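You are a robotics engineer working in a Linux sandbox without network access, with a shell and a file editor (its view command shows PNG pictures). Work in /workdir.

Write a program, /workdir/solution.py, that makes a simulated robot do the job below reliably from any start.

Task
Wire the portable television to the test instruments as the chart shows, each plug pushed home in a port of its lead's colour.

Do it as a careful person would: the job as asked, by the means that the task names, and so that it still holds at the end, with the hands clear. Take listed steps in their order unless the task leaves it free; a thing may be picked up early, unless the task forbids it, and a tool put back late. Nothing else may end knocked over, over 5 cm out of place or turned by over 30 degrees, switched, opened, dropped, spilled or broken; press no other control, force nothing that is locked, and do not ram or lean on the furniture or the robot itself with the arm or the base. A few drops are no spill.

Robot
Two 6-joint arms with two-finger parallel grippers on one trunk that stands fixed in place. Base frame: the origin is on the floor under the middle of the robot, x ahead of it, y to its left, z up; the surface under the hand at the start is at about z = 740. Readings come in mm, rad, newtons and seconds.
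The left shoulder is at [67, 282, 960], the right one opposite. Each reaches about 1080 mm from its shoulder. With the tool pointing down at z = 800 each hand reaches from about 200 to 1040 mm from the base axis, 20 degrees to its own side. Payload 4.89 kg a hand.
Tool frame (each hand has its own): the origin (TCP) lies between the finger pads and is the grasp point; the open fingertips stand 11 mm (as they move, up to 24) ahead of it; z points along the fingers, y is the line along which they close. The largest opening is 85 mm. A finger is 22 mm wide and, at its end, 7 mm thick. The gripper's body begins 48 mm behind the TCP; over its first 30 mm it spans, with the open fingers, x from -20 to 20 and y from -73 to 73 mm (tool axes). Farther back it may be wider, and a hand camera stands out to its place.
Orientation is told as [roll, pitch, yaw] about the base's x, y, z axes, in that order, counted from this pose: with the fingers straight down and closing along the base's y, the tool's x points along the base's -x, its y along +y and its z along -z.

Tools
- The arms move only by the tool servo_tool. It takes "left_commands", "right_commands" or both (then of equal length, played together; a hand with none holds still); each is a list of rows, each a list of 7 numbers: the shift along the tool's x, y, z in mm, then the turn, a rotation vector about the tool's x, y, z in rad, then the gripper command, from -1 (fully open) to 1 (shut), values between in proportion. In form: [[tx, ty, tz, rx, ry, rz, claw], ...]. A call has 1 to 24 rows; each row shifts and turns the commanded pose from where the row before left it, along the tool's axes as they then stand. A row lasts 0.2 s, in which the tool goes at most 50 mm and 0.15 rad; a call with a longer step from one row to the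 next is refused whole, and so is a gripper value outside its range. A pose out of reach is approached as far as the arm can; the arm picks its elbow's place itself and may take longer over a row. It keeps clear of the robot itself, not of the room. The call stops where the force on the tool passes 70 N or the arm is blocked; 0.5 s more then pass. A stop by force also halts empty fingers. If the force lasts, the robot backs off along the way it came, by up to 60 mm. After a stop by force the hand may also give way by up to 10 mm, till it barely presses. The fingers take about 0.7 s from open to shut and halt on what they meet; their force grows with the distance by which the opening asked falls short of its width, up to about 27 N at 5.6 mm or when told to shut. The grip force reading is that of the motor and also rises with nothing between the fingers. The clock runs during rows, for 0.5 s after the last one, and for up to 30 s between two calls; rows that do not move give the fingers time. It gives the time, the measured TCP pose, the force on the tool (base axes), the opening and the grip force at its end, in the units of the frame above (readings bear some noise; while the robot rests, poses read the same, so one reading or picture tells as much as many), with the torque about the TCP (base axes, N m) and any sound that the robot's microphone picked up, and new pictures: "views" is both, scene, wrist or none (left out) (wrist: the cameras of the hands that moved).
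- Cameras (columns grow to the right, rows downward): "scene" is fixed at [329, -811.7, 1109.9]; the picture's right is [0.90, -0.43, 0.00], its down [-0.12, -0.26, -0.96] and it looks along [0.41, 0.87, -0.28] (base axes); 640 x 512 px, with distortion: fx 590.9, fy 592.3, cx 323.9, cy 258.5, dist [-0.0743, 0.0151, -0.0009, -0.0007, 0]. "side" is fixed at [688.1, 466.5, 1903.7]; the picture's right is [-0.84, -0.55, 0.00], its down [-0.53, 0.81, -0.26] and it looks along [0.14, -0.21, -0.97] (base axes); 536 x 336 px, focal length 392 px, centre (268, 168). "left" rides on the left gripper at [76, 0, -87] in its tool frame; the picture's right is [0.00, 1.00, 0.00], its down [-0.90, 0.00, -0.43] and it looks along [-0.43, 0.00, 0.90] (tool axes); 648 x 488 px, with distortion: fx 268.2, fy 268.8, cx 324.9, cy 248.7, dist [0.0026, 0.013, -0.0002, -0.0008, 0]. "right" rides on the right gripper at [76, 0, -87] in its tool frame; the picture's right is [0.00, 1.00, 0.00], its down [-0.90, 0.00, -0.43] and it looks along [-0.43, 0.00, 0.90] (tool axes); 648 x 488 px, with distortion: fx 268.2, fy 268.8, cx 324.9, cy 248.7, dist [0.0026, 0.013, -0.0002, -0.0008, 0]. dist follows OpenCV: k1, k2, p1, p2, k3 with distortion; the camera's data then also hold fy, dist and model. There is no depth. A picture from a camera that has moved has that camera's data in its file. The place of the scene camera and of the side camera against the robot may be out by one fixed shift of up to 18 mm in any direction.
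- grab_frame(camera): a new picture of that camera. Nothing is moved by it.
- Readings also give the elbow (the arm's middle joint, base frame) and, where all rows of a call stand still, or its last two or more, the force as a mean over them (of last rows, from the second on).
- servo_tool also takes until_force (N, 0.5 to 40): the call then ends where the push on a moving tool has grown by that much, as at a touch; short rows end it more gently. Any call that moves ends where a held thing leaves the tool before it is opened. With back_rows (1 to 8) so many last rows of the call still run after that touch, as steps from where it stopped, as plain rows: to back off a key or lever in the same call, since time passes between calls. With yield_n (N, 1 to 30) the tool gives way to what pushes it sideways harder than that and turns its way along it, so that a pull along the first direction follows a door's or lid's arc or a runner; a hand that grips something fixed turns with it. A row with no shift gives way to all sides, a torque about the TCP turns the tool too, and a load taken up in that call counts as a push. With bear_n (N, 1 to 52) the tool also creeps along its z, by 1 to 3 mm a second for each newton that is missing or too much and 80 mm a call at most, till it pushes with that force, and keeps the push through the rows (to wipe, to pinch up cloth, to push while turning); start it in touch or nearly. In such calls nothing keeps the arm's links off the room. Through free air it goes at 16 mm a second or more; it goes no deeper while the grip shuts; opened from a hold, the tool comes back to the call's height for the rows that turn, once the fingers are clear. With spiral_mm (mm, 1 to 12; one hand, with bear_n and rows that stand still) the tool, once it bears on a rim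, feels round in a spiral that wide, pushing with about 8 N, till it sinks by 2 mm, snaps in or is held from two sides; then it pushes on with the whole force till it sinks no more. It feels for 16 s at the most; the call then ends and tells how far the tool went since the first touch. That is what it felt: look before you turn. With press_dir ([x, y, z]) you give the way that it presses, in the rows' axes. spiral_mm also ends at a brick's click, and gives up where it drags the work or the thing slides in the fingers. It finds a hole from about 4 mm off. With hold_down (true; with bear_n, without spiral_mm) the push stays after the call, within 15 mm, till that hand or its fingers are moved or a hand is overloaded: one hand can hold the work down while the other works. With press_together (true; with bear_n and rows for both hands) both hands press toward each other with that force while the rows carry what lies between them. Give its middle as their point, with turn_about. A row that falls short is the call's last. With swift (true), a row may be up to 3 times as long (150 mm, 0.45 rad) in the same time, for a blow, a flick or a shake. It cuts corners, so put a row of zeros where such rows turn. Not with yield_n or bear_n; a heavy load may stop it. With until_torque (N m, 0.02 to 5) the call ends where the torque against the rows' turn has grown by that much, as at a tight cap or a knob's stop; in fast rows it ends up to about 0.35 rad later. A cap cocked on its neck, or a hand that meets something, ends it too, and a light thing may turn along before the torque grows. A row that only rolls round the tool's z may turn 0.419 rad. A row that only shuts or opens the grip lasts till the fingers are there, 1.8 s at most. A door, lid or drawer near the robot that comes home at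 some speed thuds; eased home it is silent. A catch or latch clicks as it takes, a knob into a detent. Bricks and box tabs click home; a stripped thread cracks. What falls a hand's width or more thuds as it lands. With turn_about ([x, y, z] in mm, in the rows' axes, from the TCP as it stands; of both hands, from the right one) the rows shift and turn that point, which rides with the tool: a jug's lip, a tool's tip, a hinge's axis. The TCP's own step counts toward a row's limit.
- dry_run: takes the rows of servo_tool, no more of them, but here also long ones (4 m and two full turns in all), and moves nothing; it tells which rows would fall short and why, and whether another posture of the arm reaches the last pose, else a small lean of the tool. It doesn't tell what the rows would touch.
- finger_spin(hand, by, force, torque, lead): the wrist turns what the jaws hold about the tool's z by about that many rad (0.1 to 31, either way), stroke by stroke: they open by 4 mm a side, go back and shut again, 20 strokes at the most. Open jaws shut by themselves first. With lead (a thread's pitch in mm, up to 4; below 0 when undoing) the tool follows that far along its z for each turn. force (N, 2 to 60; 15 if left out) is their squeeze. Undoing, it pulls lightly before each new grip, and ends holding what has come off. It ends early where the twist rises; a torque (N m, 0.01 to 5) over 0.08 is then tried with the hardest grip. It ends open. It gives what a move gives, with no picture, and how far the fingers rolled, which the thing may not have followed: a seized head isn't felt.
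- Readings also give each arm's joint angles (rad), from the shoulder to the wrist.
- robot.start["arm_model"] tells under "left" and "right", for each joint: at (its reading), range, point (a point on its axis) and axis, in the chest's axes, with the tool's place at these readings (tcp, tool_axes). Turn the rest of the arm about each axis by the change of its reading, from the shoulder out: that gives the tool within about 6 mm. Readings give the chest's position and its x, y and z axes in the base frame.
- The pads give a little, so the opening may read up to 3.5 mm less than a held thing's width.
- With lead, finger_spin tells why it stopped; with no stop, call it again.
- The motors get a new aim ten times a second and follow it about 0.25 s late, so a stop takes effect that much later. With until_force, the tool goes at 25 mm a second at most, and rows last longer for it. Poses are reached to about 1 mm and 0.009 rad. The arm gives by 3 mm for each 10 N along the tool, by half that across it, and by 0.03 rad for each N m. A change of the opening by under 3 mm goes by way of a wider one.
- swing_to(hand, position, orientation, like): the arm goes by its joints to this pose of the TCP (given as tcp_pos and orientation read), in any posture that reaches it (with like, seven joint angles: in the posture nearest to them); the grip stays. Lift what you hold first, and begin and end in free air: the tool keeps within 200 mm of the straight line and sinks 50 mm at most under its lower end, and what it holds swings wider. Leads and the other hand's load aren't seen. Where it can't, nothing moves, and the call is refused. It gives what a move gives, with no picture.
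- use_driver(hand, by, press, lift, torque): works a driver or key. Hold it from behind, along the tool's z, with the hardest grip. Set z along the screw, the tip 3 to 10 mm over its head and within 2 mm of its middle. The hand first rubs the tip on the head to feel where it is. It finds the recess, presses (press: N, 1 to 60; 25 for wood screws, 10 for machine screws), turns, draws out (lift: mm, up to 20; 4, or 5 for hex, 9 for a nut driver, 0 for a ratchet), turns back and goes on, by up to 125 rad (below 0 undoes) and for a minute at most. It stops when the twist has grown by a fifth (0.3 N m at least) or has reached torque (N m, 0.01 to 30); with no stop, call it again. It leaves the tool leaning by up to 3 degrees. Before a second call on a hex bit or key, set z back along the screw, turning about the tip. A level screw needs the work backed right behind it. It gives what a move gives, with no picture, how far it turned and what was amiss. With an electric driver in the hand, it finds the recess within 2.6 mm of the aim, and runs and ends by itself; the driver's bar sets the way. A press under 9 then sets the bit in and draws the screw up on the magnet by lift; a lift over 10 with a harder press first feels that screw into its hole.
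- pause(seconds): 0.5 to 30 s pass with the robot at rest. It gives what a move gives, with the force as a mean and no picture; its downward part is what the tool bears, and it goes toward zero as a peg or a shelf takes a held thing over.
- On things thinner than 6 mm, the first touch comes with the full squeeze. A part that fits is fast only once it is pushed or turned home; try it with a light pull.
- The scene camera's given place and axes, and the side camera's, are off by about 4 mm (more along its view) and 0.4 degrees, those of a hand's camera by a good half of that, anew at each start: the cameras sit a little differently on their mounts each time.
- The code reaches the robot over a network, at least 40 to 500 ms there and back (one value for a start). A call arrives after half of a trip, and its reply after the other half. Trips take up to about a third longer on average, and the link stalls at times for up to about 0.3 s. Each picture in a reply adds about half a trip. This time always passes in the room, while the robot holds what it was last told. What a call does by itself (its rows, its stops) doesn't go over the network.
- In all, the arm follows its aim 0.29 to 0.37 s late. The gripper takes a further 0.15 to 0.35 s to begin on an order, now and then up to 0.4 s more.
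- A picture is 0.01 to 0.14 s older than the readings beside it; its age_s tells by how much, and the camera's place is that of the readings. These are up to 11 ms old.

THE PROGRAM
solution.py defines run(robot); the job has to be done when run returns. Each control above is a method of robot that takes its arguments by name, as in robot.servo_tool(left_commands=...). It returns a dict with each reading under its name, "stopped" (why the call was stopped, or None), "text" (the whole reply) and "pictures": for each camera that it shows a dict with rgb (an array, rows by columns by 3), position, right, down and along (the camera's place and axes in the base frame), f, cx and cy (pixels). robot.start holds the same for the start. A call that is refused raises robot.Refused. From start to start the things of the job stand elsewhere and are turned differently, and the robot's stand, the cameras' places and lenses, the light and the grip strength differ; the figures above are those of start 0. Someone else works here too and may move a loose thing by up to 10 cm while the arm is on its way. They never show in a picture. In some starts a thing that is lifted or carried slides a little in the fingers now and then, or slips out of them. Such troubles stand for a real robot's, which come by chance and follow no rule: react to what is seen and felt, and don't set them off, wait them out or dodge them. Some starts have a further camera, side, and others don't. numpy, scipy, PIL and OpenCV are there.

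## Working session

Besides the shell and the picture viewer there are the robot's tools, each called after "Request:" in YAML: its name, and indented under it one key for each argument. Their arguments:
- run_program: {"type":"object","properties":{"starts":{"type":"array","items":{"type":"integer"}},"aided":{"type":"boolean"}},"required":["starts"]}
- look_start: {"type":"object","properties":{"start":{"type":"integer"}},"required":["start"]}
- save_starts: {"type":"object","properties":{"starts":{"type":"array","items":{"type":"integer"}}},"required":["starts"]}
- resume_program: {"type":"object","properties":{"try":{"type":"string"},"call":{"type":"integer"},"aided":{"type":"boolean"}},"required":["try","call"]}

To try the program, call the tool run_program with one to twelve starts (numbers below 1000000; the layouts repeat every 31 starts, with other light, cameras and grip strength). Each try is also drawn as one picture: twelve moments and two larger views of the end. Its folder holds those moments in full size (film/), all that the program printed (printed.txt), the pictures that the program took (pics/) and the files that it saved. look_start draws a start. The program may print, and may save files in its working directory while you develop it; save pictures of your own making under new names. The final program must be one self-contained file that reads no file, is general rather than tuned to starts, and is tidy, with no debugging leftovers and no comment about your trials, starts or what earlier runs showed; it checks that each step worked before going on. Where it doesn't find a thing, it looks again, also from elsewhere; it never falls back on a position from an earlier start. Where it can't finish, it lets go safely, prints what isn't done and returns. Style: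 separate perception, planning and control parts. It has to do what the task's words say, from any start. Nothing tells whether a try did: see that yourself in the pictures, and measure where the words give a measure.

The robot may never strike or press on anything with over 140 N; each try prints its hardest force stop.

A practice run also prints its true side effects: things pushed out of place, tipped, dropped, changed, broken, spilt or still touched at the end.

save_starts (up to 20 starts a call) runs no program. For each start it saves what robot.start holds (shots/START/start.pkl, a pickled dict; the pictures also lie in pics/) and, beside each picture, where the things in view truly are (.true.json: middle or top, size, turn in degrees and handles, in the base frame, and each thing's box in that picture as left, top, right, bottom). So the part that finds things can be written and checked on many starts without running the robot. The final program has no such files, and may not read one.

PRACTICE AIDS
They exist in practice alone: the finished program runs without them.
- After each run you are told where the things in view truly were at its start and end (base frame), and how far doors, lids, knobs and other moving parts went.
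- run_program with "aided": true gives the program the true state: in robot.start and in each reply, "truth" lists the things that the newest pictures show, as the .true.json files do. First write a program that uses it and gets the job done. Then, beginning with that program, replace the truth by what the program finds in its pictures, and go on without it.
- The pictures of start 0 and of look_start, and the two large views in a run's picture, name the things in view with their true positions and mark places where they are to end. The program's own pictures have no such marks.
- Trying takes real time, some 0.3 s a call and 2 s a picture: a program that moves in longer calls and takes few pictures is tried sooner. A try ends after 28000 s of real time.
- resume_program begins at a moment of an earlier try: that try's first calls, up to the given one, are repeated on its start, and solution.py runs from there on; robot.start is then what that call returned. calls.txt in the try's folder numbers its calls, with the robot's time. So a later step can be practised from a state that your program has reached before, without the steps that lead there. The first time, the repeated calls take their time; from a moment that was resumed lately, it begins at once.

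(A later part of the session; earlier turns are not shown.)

View /workdir/v/a.png

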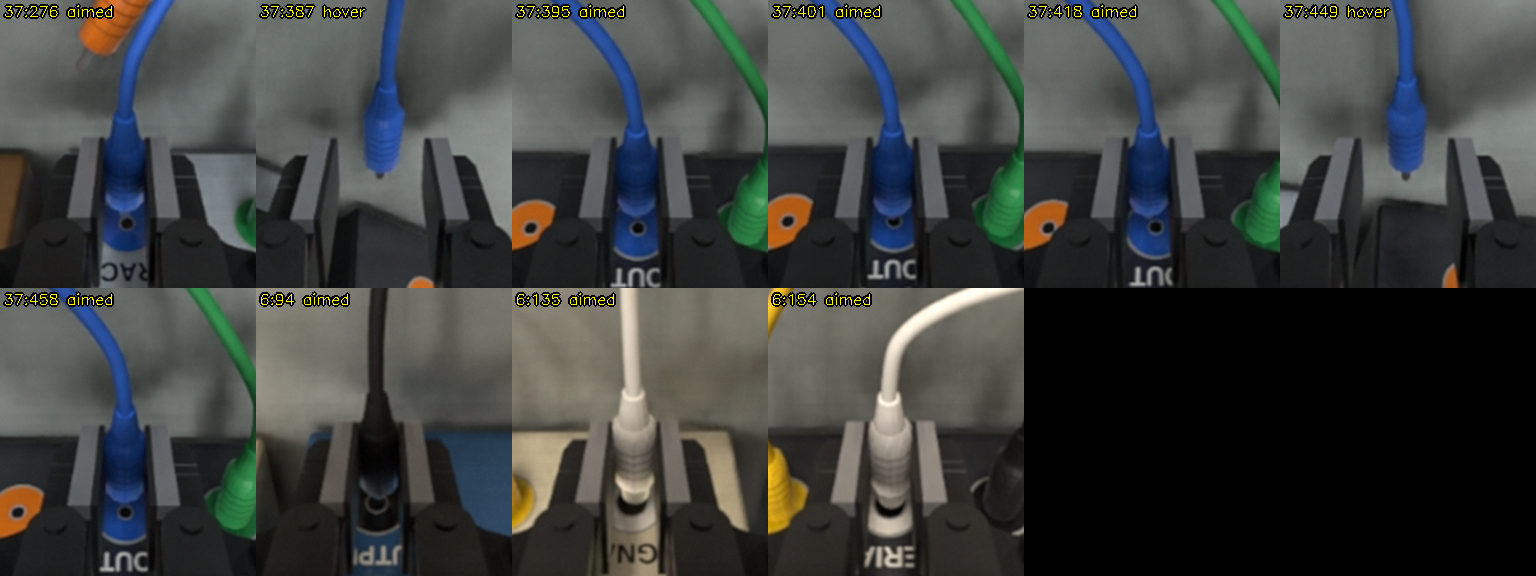

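```bash
cd /workdir && ls && wc -l src/*.py && cat src/a_head.py src/b_geom.py
```

```text
base.py
base2.py
build.py
dev.py
ex
exp.py
geo.py
keep_009.py
lib.py
montage.py
pics
pics.py
runs
shots
show.sh
solution.py
src
start0
summ.py
t1.py
t10.py
t11.py
t12.py
t13.py
t2.py
t3.py
t4.py
t5.py
t6.py
t7.py
t8.py
t9.py
v
   44 src/a_head.py
  113 src/b_geom.py
  208 src/c_ports.py
  394 src/d_leads.py
  409 src/m_plan.py
  223 src/p_arm.py
  399 src/s_job.py
 1790 total
"""Wire the television to the test instruments: each lead joins the two ports of its colour.

Lengths are in mm and angles in rad, in the robot's base frame, unless a name says otherwise.
The parts: geometry, perception, planning, control, and the job that joins them.
"""
from collections import Counter
from dataclasses import dataclass
from itertools import combinations, permutations, product

import cv2
import numpy as np
from scipy import ndimage, optimize
from scipy.sparse.csgraph import dijkstra, minimum_spanning_tree
from scipy.spatial import cKDTree
from scipy.spatial.transform import Rotation

# ----------------------------------------------------------------------------------------------
# What is known of the robot and of the things
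# ----------------------------------------------------------------------------------------------
BENCH_Z = 740.0
PORT_HEIGHT = 36.0
PORT_RADIUS = 11.3
COLOURS = ("black", "white", "yellow", "red", "green", "blue", "orange")
HANDS = ("left", "right")
UP = np.array([0.0, 0.0, 1.0])
TOOL_DOWN = np.diag([-1.0, 1.0, -1.0])
FINGER_REACH = 23.5
FINGER_WIDTH = 22.0
FINGER_THICKNESS = 7.0
CAMERA_PLACE = np.array([76.0, 0.0, -87.0])
CAMERA_SIGHT = np.array([-0.43, 0.0, 0.903])
WRIST_PLACE = np.array([0.0, 0.0, -142.0])
# Corners of the fingers, the gripper's body, the camera and the wrist, in the tool frame.
GRIPPER_CORNERS = np.array([(x, side * y, z) for side in (-1, 1) for x, y, z in (
    (-11, 21, 23), (11, 21, 23), (-14, 45, -30), (14, 45, -30), (-20, 62, -60), (20, 62, -60),
    (-40, 25, -90), (0, 48, -90), (-50, 30, -170), (0, 58, -170), (100, 25, -85), (110, 25, -130))])
HUES_DEG = {"red": 0.0, "orange": 24.0, "yellow": 49.0, "green": 130.0, "blue": 220.0}
EDGE_SATURATION = {"red": 0.45, "orange": 0.5, "yellow": 0.5, "green": 0.3, "blue": 0.38}
PIN_LENGTH = dict.fromkeys(COLOURS, 13.0) | {"black": 8.0, "white": 9.0}
PLUG_RADIUS = 6.5
PLUG_LENGTH = 42.0
CABLE_LENGTH = 335.0
# The plug's outline: distance behind the front of its body, and radius. The last bit is cable.
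PLUG_OUTLINE = np.array([[0, 6.5], [26, 6.5], [30, 4.4], [30.01, 4.1], [42, 2.8], [42.01, 2], [47, 2]])


# ----------------------------------------------------------------------------------------------
# Geometry
# ----------------------------------------------------------------------------------------------
def heading(yaw):
    """The level unit vector that points this way."""
    return np.array([np.cos(yaw), np.sin(yaw), 0.0])


def beside(yaw):
    """The level unit vector to the left of this heading."""
    return np.array([-np.sin(yaw), np.cos(yaw), 0.0])


def wrap(angle):
    return (angle + np.pi) % (2 * np.pi) - np.pi


def turn(vector):
    return Rotation.from_rotvec(vector).as_matrix()


def tool_axes(lean, yaw=0.0, roll=0.0):
    """The tool's axes with the fingers leaning forward from straight down, facing this way."""
    return turn(yaw * UP) @ turn([roll, 0, 0]) @ turn([0, -lean, 0]) @ TOOL_DOWN


@dataclass
class Pose:
    """A place and three axes, as columns."""
    place: np.ndarray
    axes: np.ndarray

    def shifted(self, shift):
        return Pose(self.place + shift, self.axes)

    def to_base(self, points):
        return self.place + np.asarray(points, float) @ self.axes.T

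    def to_tool(self, points):
        return (np.asarray(points, float) - self.place) @ self.axes


class Camera:
    """One picture and the camera that took it. mount corrects how the camera sits on the hand."""

    def __init__(self, picture, hand=None, mount=None):
        self.rgb = picture["rgb"]
        self.hand = hand
        self.told_place = np.array(picture["position"], float)
        self.told_axes = np.array([picture["right"], picture["down"], picture["along"]], float)
        self.focal = np.array([picture["f"], picture.get("fy", picture["f"])], float)
        self.centre = np.array([picture["cx"], picture["cy"]], float)
        self.dist = np.array(picture.get("dist", np.zeros(5)), float)
        self.clear_rows = int(self.centre[1] + 0.05 * self.focal[1])
        self.set_mount(np.zeros(6) if mount is None else mount)

    def set_mount(self, mount):
        self.place = self.told_place + mount[:3] @ self.told_axes
        self.axes = turn(mount[3:]) @ self.told_axes

    def project(self, points):
        """Pixels of these points; those behind the camera land far outside the picture."""
        q = (np.asarray(points, float) - self.place) @ self.axes.T
        depth = np.maximum(q[..., 2], 1e-3)
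        x, y = np.clip(q[..., 0] / depth, -3, 3), np.clip(q[..., 1] / depth, -3, 3)
        k1, k2, p1, p2, k3 = self.dist
        r2 = x * x + y * y
        gain = 1 + r2 * (k1 + r2 * (k2 + r2 * k3))
        u = x * gain + 2 * p1 * x * y + p2 * (r2 + 2 * x * x)
        v = y * gain + 2 * p2 * x * y + p1 * (r2 + 2 * y * y)
        return np.stack([u, v], -1) * self.focal + self.centre

    def rays(self, pixels):
        """Unit directions through these pixels."""
        pixels = np.asarray(pixels, float)
        matrix = np.array([[self.focal[0], 0, self.centre[0]],
                           [0, self.focal[1], self.centre[1]], [0, 0, 1]])
        flat = cv2.undistortPoints(pixels.reshape(-1, 1, 2), matrix, self.dist).reshape(-1, 2)
        rays = np.c_[flat, np.ones(len(flat))] @ self.axes
        rays /= np.linalg.norm(rays, axis=1, keepdims=True)
        return rays.reshape(pixels.shape[:-1] + (3,))

    def sample(self, points, image=None):
        """The picture's values at a grid of points (rows by columns by 3)."""
        pixels = self.project(points).astype(np.float32)
        image = self.rgb.astype(np.float32) if image is None else image
        return cv2.remap(image, pixels[..., 0], pixels[..., 1], cv2.INTER_LINEAR)

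    def clear(self, pixels):
        """Which pixels the shut gripper leaves free."""
        across, down = np.moveaxis((pixels - self.centre) / self.focal, -1, 0)
        return (down < 0.08) | ((down < 0.26) & (np.abs(across) > 0.09))

    def shows(self, points, margin=4):
        """Which points lie in the picture and clear of the gripper."""
        pixels = self.project(points)
        height, width = self.rgb.shape[:2]
        u, v = pixels[..., 0], pixels[..., 1]
        inside = (u > margin) & (u < width - margin) & (v > margin) & (v < height - margin)
        return inside & self.clear(pixels)


def joined(parts):
    """One array of all the points in these parts."""
    return np.concatenate([np.zeros((0, 3))] + list(parts))


def grid(origin, across, down, columns, rows):
    """Points of a plane: origin + column * across + row * down."""
    return (np.asarray(origin, float) + np.asarray(columns, float)[None, :, None] * across
            + np.asarray(rows, float)[:, None, None] * down)
```

```bash
cd /workdir && cat src/p_arm.py src/m_plan.py
```

```text
# ----------------------------------------------------------------------------------------------
# Control
# ----------------------------------------------------------------------------------------------
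SHUT_GAP = 1.0
RELEASE_GAP = 21.0


class Arm:
    """One arm: turns poses into rows, and keeps its newest readings."""

    def __init__(self, robot, hand):
        self.robot, self.hand = robot, hand
        self.claw = -1.0
        self.mount = np.zeros(6)
        self.heard = Counter()
        self._read(robot.start)

    def _read(self, reply):
        self.reply = reply
        orientation = Rotation.from_euler("xyz", reply[f"{self.hand}_orientation"])
        self.pose = Pose(np.array(reply[f"{self.hand}_tcp_pos"], float),
                         orientation.as_matrix() @ TOOL_DOWN)
        self.force = np.array(reply[f"{self.hand}_ft_force"], float)
        self.opening = reply[f"{self.hand}_opening"]
        for line in reply.get("text", "").splitlines():
            if line.startswith("heard:"):
                self.heard.update(line[6:].replace(",", " ").split())

    def _rows(self, poses, step):
        rows, here = [], self.pose
        for goal in poses:
            shift = goal.place - here.place
            rotation = Rotation.from_matrix(here.axes.T @ goal.axes).as_rotvec()
            count = int(max(np.linalg.norm(shift) / step, np.linalg.norm(rotation) / 0.13)) + 1
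            for k in range(count):
                axes = here.axes @ turn(rotation * k / count)
                rows.append([*(shift @ axes / count), *(rotation / count)])
            here = goal
        return rows

    def move(self, *poses, step=40.0, gap=None, rest=0, look=False, touch=None):
        """Goes through these poses, at most step a row, then rests for some rows.

        gap sets the fingers' opening. With touch, a push of that many newtons ends the move.
        Returns whether the move ran to its end.
        """
        if gap is not None:
            self.claw = 1 - 2 * gap / 85.0
        rows = self._rows(poses, step) + [[0.0] * 6] * max(rest, int(look))
        rows = [[float(value) for value in row] + [self.claw] for row in rows]
        extra = {"until_force": touch} if touch else {}
        while rows:
            part, rows = rows[:24], rows[24:]
            views = "wrist" if look and not rows else "none"
            self._read(self.robot.servo_tool(**{f"{self.hand}_commands": part}, views=views, **extra))
            if self.reply["stopped"]:
                return False
        return True

    def settle(self, pose):
        """Makes up for what the last move missed this pose by."""
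        self.move(rest=1)
        if np.linalg.norm(self.pose.place - pose.place) > 0.7:
            self.move(pose, rest=1)

    def grip(self, gap, look=False):
        self.move(gap=gap, rest=4, look=look)

    def camera(self):
        """The hand camera with its picture at the present pose."""
        if self.hand not in self.reply.get("pictures", {}):
            self.move(look=True)
        return Camera(self.reply["pictures"][self.hand], self.hand, self.mount)

    def look_from(self, pose):
        """Takes the empty hand there, through free air, and gives its picture."""
        self.move(pose, gap=SHUT_GAP, look=True)
        return self.camera()

    def park(self):
        place = self.pose.place
        clear = Pose(np.array([min(place[0], 720), place[1], max(place[2], BENCH_Z + 170)]), self.pose.axes)
        side = 1 if self.hand == "left" else -1
        self.move(clear, Pose(np.array([500.0, side * 370, BENCH_Z + 280]), TOOL_DOWN))


def let_go(arm, ease=(0, 0, 0)):
    """Opens a little, shifts by ease, and draws the fingers up, clear of the cables."""
    TAG("let go")  # dev
    arm.grip(max(RELEASE_GAP, arm.opening))
    eased, back = arm.pose.shifted(ease), -arm.pose.axes[:, 2] * [1, 1, 0]
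    clear = eased.shifted(30 * back + max(BENCH_Z + 85 - eased.place[2], 35) * UP)
    high = Pose(np.r_[clear.place[:2] - [10, 0], BENCH_Z + 125], clear.axes)
    if not arm.move(eased, clear, high, step=6, touch=4.5) and arm.pose.place[2] < BENCH_Z + 80:
        arm.grip(RELEASE_GAP + 8)
        arm.move(clear, high, step=6, touch=9)


def is_caught(arm):
    """Whether a cable pulls at the fingers, or lies between them once they are shut."""
    if np.linalg.norm(arm.force) < 3 and arm.opening > SHUT_GAP:
        TAG("empty?")  # dev
        arm.grip(SHUT_GAP)
    return np.linalg.norm(arm.force) > 3 or arm.opening > SHUT_GAP


def shed(arm, poses):
    """Lets a caught cable slide off the open fingers, in one of these poses after another."""
    for k, pose in enumerate(poses):
        TAG("shed"); trace("SHED")  # dev
        arm.move(pose, pose.shifted(-40 * pose.axes[:, 2]), gap=40, touch=5 + 2 * k)
        if not is_caught(arm):
            return


def holds_plug(arm):
    return 2 * PLUG_RADIUS - 2.5 < arm.opening < 2 * PLUG_RADIUS + 1.3


def take_plug(arm, plug, grasp):
    """Takes the plug and draws it out from under any cable. None if that failed; the hand is then clear."""
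    hover = grasp.pose.shifted(HOVER * UP)
    TAG("above")  # dev
    arm.move(hover.shifted(grasp.entry + 75 * UP), hover.shifted(grasp.entry + 42 * UP), gap=SHUT_GAP, rest=1)
    TAG("enter")  # dev
    if arm.move(hover.shifted(grasp.entry), hover, step=5, touch=4):
        TAG("hover")  # dev
        arm.move(hover, gap=grasp.gap, rest=3, look=True)
        if held_colour(arm.camera(), plug) == plug.colour:
            TAG("down")  # dev
            arm.move(grasp.pose, step=3, touch=5)
            if arm.pose.place[2] < grasp.pose.place[2] + 3.5:
                TAG("shut")  # dev
                arm.grip(0)
                if holds_plug(arm):
                    hold = Hold.on(plug, arm.pose, grasp.lean)
                    lifted = arm.pose.shifted(SLIDE_OUT * UP)
                    TAG("exit")  # dev
                    if arm.move(lifted, lifted.shifted(grasp.entry), step=4, touch=4) and holds_plug(arm):
                        return hold
    let_go(arm)
    return None


def lay_down(arm, hold, spot):
    """Lowers the plug on to the bench at this spot, and lets go."""
    TAG("lay")  # dev
    if holds_plug(arm):
        arm.move(hold.pose_for(spot.front + 0.5 * UP, spot.yaw), step=4, touch=4)
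    let_go(arm)


POKES = ((0, 0), (0, 2.5), (0, -2.5), (2.5, 0), (-2.5, 0), (0, 5), (0, -5))


def press(arm, way, force):
    """Pushes on along this way till it meets that force."""
    TAG("press")  # dev
    arm.move(arm.pose.shifted(12 * way), step=0.8, touch=max(force - max(arm.force @ way, 0), 5))


def push_home(arm, hold, port):
    """Pushes the plug into the port, feeling about for the hole if need be. Tells if it is fast."""
    pin, way = PIN_LENGTH[hold.colour], heading(port.yaw)

    def depth():
        return (arm.pose.to_base(hold.front) - port.centre) @ way

    for aside, above in POKES:
        aim = hold.pose_for(port.centre - (pin + 7) * way + aside * beside(port.yaw) + above * UP, port.yaw)
        TAG(f"aim {aside} {above}")  # dev
        if not (arm.move(aim, step=4, touch=7) and holds_plug(arm)):
            return False
        arm.settle(aim)
        TAG("aimed"); arm.camera()  # dev
        snaps = arm.heard["snap"]
        TAG("push")  # dev
        arm.move(aim.shifted((pin + 18) * way), step=1.3, touch=13)
        if arm.heard["snap"] > snaps:
            press(arm, way, 8)
        elif 1.5 - pin < depth() < 6:
            press(arm, way, 17)
        reached = depth()
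        trace("depth", hold.colour, round(reached, 1), "snap" * (arm.heard["snap"] > snaps))  # dev
        if arm.heard["snap"] > snaps:
            return True
        TAG("pull")  # dev
        if abs(reached) < 2.5 and not arm.move(arm.pose.shifted(-3 * way), step=0.3, touch=3):
            return True
        TAG("back")  # dev
        arm.move(arm.pose.shifted(-max(depth() + pin + 7, 3) * way), step=4)
        if not -pin - 7 < reached < 6:
            return False
    return False


def push_again(arm, port, gap):
    """Takes hold of a plug that stands out of its port by this gap, and pushes it home."""
    plug, way = seated(port), heading(port.yaw)
    pose = grasp_pose(plug, 15 + gap, GRASP_LEAN)
    TAG("again")  # dev
    arm.move(pose.shifted(80 * UP - 20 * way), pose.shifted(35 * UP), gap=24, rest=2)
    if arm.move(pose, step=3, touch=4):
        arm.grip(0)
        if holds_plug(arm):
            press(arm, way, 16)
    let_go(arm)


def drag_cable(arm, grasp, way, force):
    """Pinches a cable and draws it along this way, with at most that force. Tells if it got there."""
    TAG("cable")  # dev
    arm.move(grasp.pose.shifted(90 * UP), grasp.pose.shifted(55 * UP), gap=grasp.gap, rest=2)
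    arm.move(grasp.pose, step=4, touch=4)
    arm.grip(0)
    TAG("drag")  # dev
    dragged = 0.8 < arm.opening < 6.5 and arm.move(*way, step=4, touch=force)
    arm.move(Pose(np.r_[arm.pose.place[:2], BENCH_Z + 2 + FINGER_REACH], arm.pose.axes), step=4, touch=3)
    back = (grasp.pose.place - arm.pose.place) * [1, 1, 0]
    let_go(arm, back * 18 / max(np.linalg.norm(back), 18))
    return dragged


# ----------------------------------------------------------------------------------------------
# Planning: where to look from
# ----------------------------------------------------------------------------------------------
SIDE_ROOM = 75.0


def camera_pose(place, lean_deg, yaw_deg=0.0):
    """The tool's pose that puts its camera at this place."""
    axes = tool_axes(np.radians(lean_deg), np.radians(yaw_deg))
    return Pose(np.asarray(place, float) - axes @ CAMERA_PLACE, axes)


def facing_pose(target, distance, lean_deg, yaw_deg=0.0):
    """The tool's pose from which its camera sees the target just clear of the fingers."""
    sight = tool_axes(np.radians(lean_deg), np.radians(yaw_deg)) @ turn([0, 0.07, 0]) @ CAMERA_SIGHT
    return camera_pose(np.asarray(target, float) - distance * sight, lean_deg, yaw_deg)


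def nearest_panel(ports, y_from, y_to):
    return panel_line(ports, np.linspace(y_from, y_to, 30)).min()


def work_span(ports):
    """The least and the greatest y for the wrist: a wall may stand beside the outermost ports."""
    ys = [port.centre[1] for port in ports]
    return min(ys) - SIDE_ROOM, max(ys) + SIDE_ROOM


def has_room(pose, ports):
    """Whether the gripper keeps off the panels in this pose, and the forearm off the walls."""
    corners, (low, high) = pose.to_base(GRIPPER_CORNERS), work_span(ports)
    margin = np.where(corners[:, 2] > BENCH_Z + 60, 14, 6)
    return (np.all(corners[:, 0] < panel_line(ports, corners[:, 1]) - margin)
            and low <= pose.to_base(WRIST_PLACE)[1] <= high)


def scan_poses(side):
    """Poses for a first look across the bench, from its near edge, on this side of the robot."""
    return [camera_pose([648, side * y, BENCH_Z + 165], 32) for y in (350, 200, 50)]


def survey_poses(ports, side):
    """Poses for slanting looks at the ports on this side, and for looks down on the bench there."""
    x, z = sorted(port.centre[0] for port in ports)[(len(ports) - 1) // 2], BENCH_Z + PORT_HEIGHT
    end = max(side * port.centre[1] for port in ports if abs(port.centre[0] - x) < 35)
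    slants = [facing_pose([x, side * share * end, z], 230, 30, side * yaw)
              for share, yaw in ((0.15, -35), (0.8, -35), (0.95, 30), (0.35, 35))]
    return slants, [camera_pose([x - back, side * share * end, BENCH_Z + 250], lean)
                    for back, share, lean in ((185, 0.14, 3), (225, 0.43, 12), (185, 0.72, 3), (225, 1.0, 12))]


def port_poses(port, ports):
    """Three poses from which the camera sees this port, the first of them square to its panel."""
    poses = [facing_pose(port.centre, 220, 30, np.degrees(port.yaw) + yaw) for yaw in (0, -30, 30, -15, 15)]
    low, high = work_span(ports)
    return [pose for pose in poses if low <= pose.to_base(WRIST_PLACE)[1] <= high][:3]


def bench_poses(spot, ports):
    """Three poses from which the camera sees this spot of the bench."""
    low, high = work_span(ports)
    y = np.clip(spot[1], low + 70, high - 70)
    x = min(max(spot[0] - 10, nearest_panel(ports, y, y) - 280), nearest_panel(ports, y - 120, y + 120) - 140)
    return [camera_pose([x, y - 70, BENCH_Z + 215], 3),
            camera_pose([x - 100, y, BENCH_Z + 195], 22),
            camera_pose([x, y + 70, BENCH_Z + 215], 3)]


def inspection_poses(wanted, ports):
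    """Poses from which the camera looks down on each of the wanted ports from either side."""
    ys = []
    for y in sorted(port.centre[1] for port in wanted):
        for near, far, place in ((-110, -30, y - 50), (30, 110, y + 65)):
            if not any(near < other - y < far for other in ys):
                ys.append(place)
    return [camera_pose([nearest_panel(ports, y - 120, y + 120) - 135, y, BENCH_Z + 215], 3) for y in sorted(ys)]


# ----------------------------------------------------------------------------------------------
# Planning: where the cables will lie, and where a plug is out of their way
# ----------------------------------------------------------------------------------------------
PUSHABLE = 21.0  # a cable this high over the bench can be pushed aside by the fingers
ROOM_NEEDED = 24.0
ROOM_WANTED = 38.0


def seated(port):
    return Plug(port.colour, port.centre.copy(), port.yaw)


def sag(points):
    """Gives a cable that starts in a port its height along the way."""
    run = np.r_[0, np.cumsum(np.linalg.norm(np.diff(points[:, :2], axis=0), axis=1))]
    points[:, 2] = BENCH_Z + 2 + (PORT_HEIGHT - 2) * np.cos(np.pi / 2 * np.minimum(run / 135, 1)) ** 2
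    return points


def wired_shape(first, second):
    """Points along a lead that joins these two ports."""
    ends = [seated(port).at(PLUG_LENGTH) for port in (first, second)]
    back = -heading((first.yaw + second.yaw) / 2)
    t = np.linspace(0, 1, 60)
    chord = ends[0] + np.outer(t - np.sin(2 * np.pi * t) / (4 * np.pi), ends[1] - ends[0])
    arcs = [chord + np.outer(depth * np.sin(np.pi * t), back) for depth in range(10, 170, 4)]
    arc = min(arcs, key=lambda a: abs(np.linalg.norm(np.diff(a, axis=0), axis=1).sum() - CABLE_LENGTH))
    plugs = [seated(port).at(np.arange(0, PLUG_LENGTH, 6)) for port in (first, second)]
    return np.concatenate([sag(arc[:30]), sag(arc[:29:-1])] + plugs)


def trailing_shape(plug, port):
    """Points along the first part of the plug's cable, once the plug has been taken to the port."""
    start, t = seated(port).at(PLUG_LENGTH), np.linspace(0, 1, 25)[:, None]
    cable = (1 - t) ** 2 * start + 2 * t * (1 - t) * seated(port).at(80) + t ** 2 * plug.at(160)
    return np.concatenate([sag(cable), seated(port).at(np.arange(0, PLUG_LENGTH, 6))])


def thinned(points, cell):
    """The mean of the points in each cell of a grid."""
    _, index = np.unique(np.floor(points / cell), axis=0, return_inverse=True)
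    index = index.ravel()
    return np.stack([np.bincount(index, points[:, k]) for k in range(3)], 1) / np.bincount(index)[:, None]


def room_for(fronts, yaws, obstacles):
    """For plugs that lie so, how far the nearest obstacle is. High ones count as farther."""
    fronts, yaws = np.atleast_2d(fronts), np.atleast_1d(yaws)
    ways = np.stack([np.cos(yaws), np.sin(yaws)], -1)
    behind, spare = np.array([[-10, 12], [4, 0], [15, 0], [26, 0], [42, 8]]).T
    spots = fronts[:, None, :2] - behind[:, None] * ways[:, None]
    room = np.full(len(fronts), 100.0)
    high = obstacles[:, 2] > BENCH_Z + PUSHABLE
    for part, bonus in ((obstacles[high], 10), (obstacles[~high], 0)):
        if len(part):
            room = np.minimum(room, (cKDTree(part[:, :2]).query(spots)[0] + spare).min(1) + bonus)
    return room


def spot_cost(fronts, yaws, obstacles, ports):
    """How badly plugs that lie so could be picked up."""
    to_panel = panel_line(ports, fronts[:, 1]) - fronts[:, 0]
    low, high = work_span(ports)
    return (3 * np.maximum(ROOM_WANTED - room_for(fronts, yaws, obstacles), 0)
            + 10 * np.maximum(45 - to_panel, 0) + 3 * np.maximum(to_panel - 210, 0)
            + 10 * np.abs(fronts[:, 1] - np.clip(fronts[:, 1], low + 35, high - 35))
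            + 60 * np.maximum(np.abs(yaws) - 0.8, 0))


def free_spot(plug, obstacles, ports):
    """Where near its place the plug is best laid down, and the cost of that."""
    shifts = np.array([(x, y, 0.0) for x in range(-48, 121, 6) for y in range(-90, 91, 6)])
    fronts = plug.front + shifts
    fronts[:, 2] = BENCH_Z + PLUG_RADIUS
    away = fronts - plug.at(190)
    yaws = np.clip(np.arctan2(away[:, 1], away[:, 0]), -0.45, 0.45)
    costs = (spot_cost(fronts, yaws, obstacles, ports) + 0.25 * np.linalg.norm(shifts, axis=1)
             + 0.5 * np.maximum(-shifts @ heading(plug.yaw), 0))
    best = costs.argmin()
    return Plug(plug.colour, fronts[best], yaws[best]), costs[best]


def plan_order(pending, done, lying, crossed, arcs, ports):
    """The order of the pending leads that takes upper ones first and buries the fewest loose plugs."""
    known, pinned = {}, Counter()
    for upper, lower, place in crossed:
        distance = min((np.linalg.norm(plug.front - place) for plug in lying[lower]), default=0)
        pinned[lower, upper] += np.interp(distance, [90, 190], [150, 20])

    def trouble(colour, before):
        near = frozenset(c for c in before if (colour, c) in touching)
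        if (colour, near) not in known:
            cables = joined(arcs[c] for c in near)
            known[colour, near] = sum(
                30 + free_spot(plug, cables, ports)[1] for plug in lying[colour]
                if room_for(plug.front, plug.yaw, cables)[0] < ROOM_NEEDED)
        return known[colour, near]

    touching = {(colour, other) for colour in pending for other in arcs for plug in lying[colour]
                if other != colour and room_for(plug.front, plug.yaw, arcs[other])[0] < 95}
    sides = {colour: hand_for(arcs[colour]) for colour in pending}
    return list(min(permutations(pending), key=lambda order: (
        sum(trouble(colour, (*done, *order[:k])) for k, colour in enumerate(order))
        + sum(pinned[pair] for pair in combinations(order, 2))
        + 5 * sum(sides[a] != sides[b] for a, b in zip(order, order[1:])))))


def hand_for(arc):
    """The hand on whose side this wired lead lies."""
    return "left" if arc[:, 1].mean() > 0 else "right"


def pairing_cost(plug, port, plugs, ports):
    """The cost of taking this loose plug to this free port now; the lead should stay untwisted."""
    cost = 0.15 * np.linalg.norm(plug.front - port.centre)
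    if len(plugs) == 2 and len(ports) == 2:
        other, other_port = plugs[plugs[0] is plug], ports[ports[0] is port]
        left = beside(np.arctan2(*(plug.axis + other.axis)[1::-1]))
        if ((plug.at(30) - other.at(30)) @ left > 0) != (port.centre[1] > other_port.centre[1]):
            cost += 120
        cost += 3 * max(ROOM_WANTED - room_for(other.front, other.yaw, trailing_shape(plug, port))[0], 0)
    return cost


# ----------------------------------------------------------------------------------------------
# Planning: grasps and ways
# ----------------------------------------------------------------------------------------------
GRASP_LEAN = np.radians(20)
HOVER = 15.0  # so far over their grasp the shut fingers clear the plug
SLIDE_OUT = 10.0  # so far a plug is lifted before it is drawn out from under a cable
CABLE_GAP = 18.0


@dataclass
class Grasp:
    """The shut fingers come down at pose + entry, slide over to pose, open by gap and take hold."""
    pose: Pose
    lean: float
    gap: float
    entry: np.ndarray
    cost: float


@dataclass
class Hold:
    """How a plug sits in the fingers: its front in the tool frame, and the lean that levels it."""
    colour: str
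    front: np.ndarray
    lean: float

    @classmethod
    def on(cls, plug, pose, lean):
        """The hold of fingers that have shut on the plug in this pose, and so centred it."""
        return cls(plug.colour, pose.to_tool(plug.front) * [1, 0, 1], lean - plug.pitch)

    def pose_for(self, front, yaw):
        axes = tool_axes(self.lean, yaw)
        return Pose(front - axes @ self.front, axes)

    def plug_at(self, pose):
        return Plug(self.colour, pose.to_base(self.front), np.arctan2(-pose.axes[0, 1], pose.axes[1, 1]))


def within(outside):
    """How many points lie in a region, by their distances outside it; those at its rim count less."""
    return ramp(-outside, -1.0, 2.0).sum(-1)


def outside_fingers(pose, points, half_span, rises):
    """How far the points stay outside the space that the fingers span at these heights over pose."""
    local = pose.to_tool(points[..., None, :] - np.outer(rises, UP))
    return np.maximum(np.maximum(np.abs(local[..., 0]) - FINGER_WIDTH / 2, local[..., 2] - FINGER_REACH),
                      np.abs(local[..., 1]) - half_span).min(-1)


def outside_plug(plug, points):
    """How far the points stay outside the plug, seen from above."""
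    behind, aside = (plug.front - points) @ heading(plug.yaw), (points - plug.front) @ beside(plug.yaw)
    radius = np.where(behind < 0, 3.0, np.interp(behind, *PLUG_OUTLINE.T))
    return np.maximum(np.abs(aside) - radius,
                      np.maximum(-behind - PIN_LENGTH[plug.colour], behind - PLUG_LENGTH - 6))


def grasp_pose(plug, behind, lean):
    """The pose with the fingertips just under the plug's axis, so far behind its front."""
    axes, tips = tool_axes(lean, plug.yaw), plug.at(behind) - 2 * UP
    tips[2] = max(tips[2], BENCH_Z + 1 + FINGER_WIDTH / 2 * np.sin(lean))
    return Pose(tips - FINGER_REACH * axes[:, 2], axes)


def plan_grasp(plug, points, fixed, ports, toward):
    """The grasp on the plug that least touches other things; its cost tells by how much it does.

    points are cables and loose plugs, fixed lie along the axes of plugs in their ports.
    """
    points = points[np.linalg.norm((points - plug.at(15))[:, :2], axis=1) < 85]
    height = points[:, 2] - plug.at(15)[2] + PLUG_RADIUS
    low, raised = points[height < PUSHABLE], points[(height > 10) & (height < PUSHABLE)]
    lean = np.clip(GRASP_LEAN + plug.pitch, 0.1, 0.65)
    grasps = []
    for (behind, offset_cost), (gap, gap_cost) in product(((15, 0), (11, 8), (20, 8)), ((26, 0), (21, 8))):
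        pose, span = grasp_pose(plug, behind, lean), gap / 2 + FINGER_THICKNESS
        if has_room(pose, ports):
            cost = (offset_cost + gap_cost + within(outside_fingers(pose, low, span + 1, [0, 8]) - 0.5)
                    + 30 * within(outside_fingers(pose, fixed, span, [0, HOVER]) - 5))
            grasps.append(Grasp(pose, lean, gap, np.zeros(3), cost))
    if not grasps:
        return None
    grasp = min(grasps, key=lambda g: g.cost)

    pose, rises = grasp.pose, np.arange(HOVER, 80, 12)
    lifts = np.where(height > 8, 1.0, 0.15)
    lifts *= np.where(height < PUSHABLE, 1.0, 2.0)

    def entry_cost(entry):
        if not has_room(pose.shifted(entry), ports):
            return np.inf
        sweep = np.linspace(0, 1, 4)[:, None, None] * entry
        return (0.4 * np.linalg.norm(entry) - 0.1 * entry[1] * np.sign(toward[1] - plug.front[1])
                + 2 * within(outside_fingers(pose, points - entry, FINGER_THICKNESS, rises) - 4)
                + ramp(3 - outside_plug(plug, points - entry), 0, 3) @ lifts
                + within(outside_fingers(pose, raised - sweep, 13.5, [SLIDE_OUT]).min(0))
                + 30 * within(outside_fingers(pose, fixed - entry, FINGER_THICKNESS, rises) - 8)
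                + 30 * within(outside_plug(plug, fixed - entry) - 8))

    entries = [forward * heading(plug.yaw) + aside * beside(plug.yaw)
               for forward in range(-30, 31, 6) for aside in range(-30, 31, 6)]
    costs = [entry_cost(entry) for entry in entries]
    grasp.entry, grasp.cost = entries[np.argmin(costs)], grasp.cost + min(costs)
    return grasp


def height_to_pass(start, end, obstacles, reach=28.0):
    """The top of the obstacles that lie along the way from start to end."""
    if len(obstacles) == 0:
        return BENCH_Z
    near = cKDTree(np.linspace(start[:2], end[:2], 40)).query(obstacles[:, :2])[0] < reach
    return np.sort(np.r_[[BENCH_Z] * 3, obstacles[near, 2]])[-3]


def plan_carry(hold, pose, goal, obstacles, ports, extra=0.0):
    """Poses that take the held plug over the obstacles to just above where the plug goal is."""
    here = hold.plug_at(pose)
    limit = nearest_panel(ports, here.front[1], goal.front[1]) - 42
    start, end = here.front.copy(), goal.front.copy()
    start[0], end[0] = min(start[0], limit), min(end[0], limit)
    top = height_to_pass(start - 15 * heading(here.yaw), end - 15 * heading(goal.yaw), obstacles)
    start[2] = end[2] = min(max(top + 17, goal.front[2], BENCH_Z + 24) + extra, BENCH_Z + 95)
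    above = np.r_[goal.front[:2], end[2]]
    return [hold.pose_for(start, here.yaw), hold.pose_for(end, goal.yaw), hold.pose_for(above, goal.yaw)]


def shedding_poses(pose, ports):
    """Poses near this one with the fingers slanting toward the panels, where the cables hang from."""
    y = np.clip(pose.place[1], *work_span(ports))
    x = min(pose.place[0] + 20, nearest_panel(ports, y - 60, y + 60) - 60)
    poses = [Pose(np.array([x, y, BENCH_Z + 90]), tool_axes(0.85, yaw)) for yaw in (0, -0.7, 0.7)]
    return [pose for pose in poses if has_room(pose, ports)]


def along_cable(points, start):
    """The lead's points, thinned, and how far along the lead each lies from start.

    Stretches that other things hide are bridged by straight lines.
    """
    cells = thinned(points, np.array([4, 4, 14]))
    tree = cKDTree(cells * [1, 1, 0.5])
    links = tree.sparse_distance_matrix(tree, 70.0).tocsr()
    links = minimum_spanning_tree(links).maximum(tree.sparse_distance_matrix(tree, 10.0).tocsr())
    run = dijkstra(links, directed=False, indices=tree.query(start * [1, 1, 0.5])[1])
    return cells[np.isfinite(run)], run[np.isfinite(run)]


def plan_drag(scene, colour, end, anchor, obstacles, ports, avoid):
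    """A grasp on the cable, poses that draw the plug at this end to a better place, and that place.

    anchor is the port that holds the lead's other end, or None. The plug should come to lie clear
    of the obstacles. avoid holds the places of grasps that failed.
    """
    own, others = scene.lead(colour), scene.points[scene.kinds != COLOURS.index(colour)]
    if len(own) < 50:
        return None
    cells, run = along_cable(own, end)
    run += np.linalg.norm(cells[run.argmin()] - end)
    shifts = np.array([length * heading(yaw) for length in range(40, 161, 20)
                       for yaw in np.radians(np.arange(0, 360, 15))])
    obstacles = thinned(joined([obstacles, others]), 5.0)
    low, high = work_span(ports)
    best = None
    for cell, length in zip(cells, run):
        near = np.linalg.norm((cells - cell) * [1, 1, 0.5], axis=1) < 14
        if not 55 < length < 230 or near.sum() < 5 or any(np.linalg.norm((cell - a)[:2]) < 20 for a in avoid):
            continue
        way = -(run[near] - run[near].mean()) @ (cells[near] - cells[near].mean(0))
        way = np.arctan2(way[1], way[0])
        yaw, middle = wrap(2 * way) / 2, cells[near].mean(0)
        tips = np.r_[middle[:2], max(BENCH_Z + 1, middle[2] - 24)]
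        pose = Pose(tips + FINGER_REACH * UP, tool_axes(0, yaw))
        if not has_room(pose, ports):
            continue
        strays = joined([others, own[np.abs((own - tips) @ beside(yaw)) > 7]])
        strays = strays[np.linalg.norm((strays - tips)[:, :2], axis=1) < 30]
        cost = (0.2 * length + 0.7 * (middle[2] - BENCH_Z)
                + 5 * within(outside_fingers(pose, strays, CABLE_GAP / 2 + FINGER_THICKNESS, [0]) - 3))
        if best is not None and cost > best[0].cost:
            continue
        hands = tips + shifts
        reach, lines = np.linalg.norm((end - tips)[:2]), (end - hands) * [1, 1, 0]
        stretch = np.linalg.norm(lines, axis=1)
        yaws = np.arctan2(lines[:, 1], lines[:, 0])
        fronts = hands + lines * (reach / stretch)[:, None]
        to_panel = panel_line(ports, hands[:, 1]) - hands[:, 0]
        barred = ((stretch < reach + 25) | (to_panel > 290) | (to_panel < 90)
                  | (hands[:, 1] < low) | (hands[:, 1] > high))
        if anchor is not None:
            slack = CABLE_LENGTH + PLUG_LENGTH - length - 35
            barred |= np.linalg.norm(hands - seated(anchor).at(PLUG_LENGTH), axis=1) > slack
        costs = cost + spot_cost(fronts, yaws, obstacles, ports) + 0.2 * np.linalg.norm(shifts, axis=1)
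        for k in [k for k in np.argsort(costs) if not barred[k]][:4]:
            top = height_to_pass(tips, hands[k], others, reach=18.0)
            rise = max(top + 5 - tips[2], 8.0)
            total = costs[k] + 2 * (rise - 8)
            if best is None or total < best[0].cost:
                axes = tool_axes(0, np.clip(yaw + wrap(yaws[k] - way), -2.0, 2.0))
                there = Pose(pose.place + shifts[k], axes)
                best = (Grasp(pose, 0.0, CABLE_GAP, np.zeros(3), total),
                        [pose.shifted(rise * UP), there.shifted(rise * UP)],
                        Plug(colour, np.r_[fronts[k, :2], BENCH_Z + PLUG_RADIUS], yaws[k]))
    return best
```

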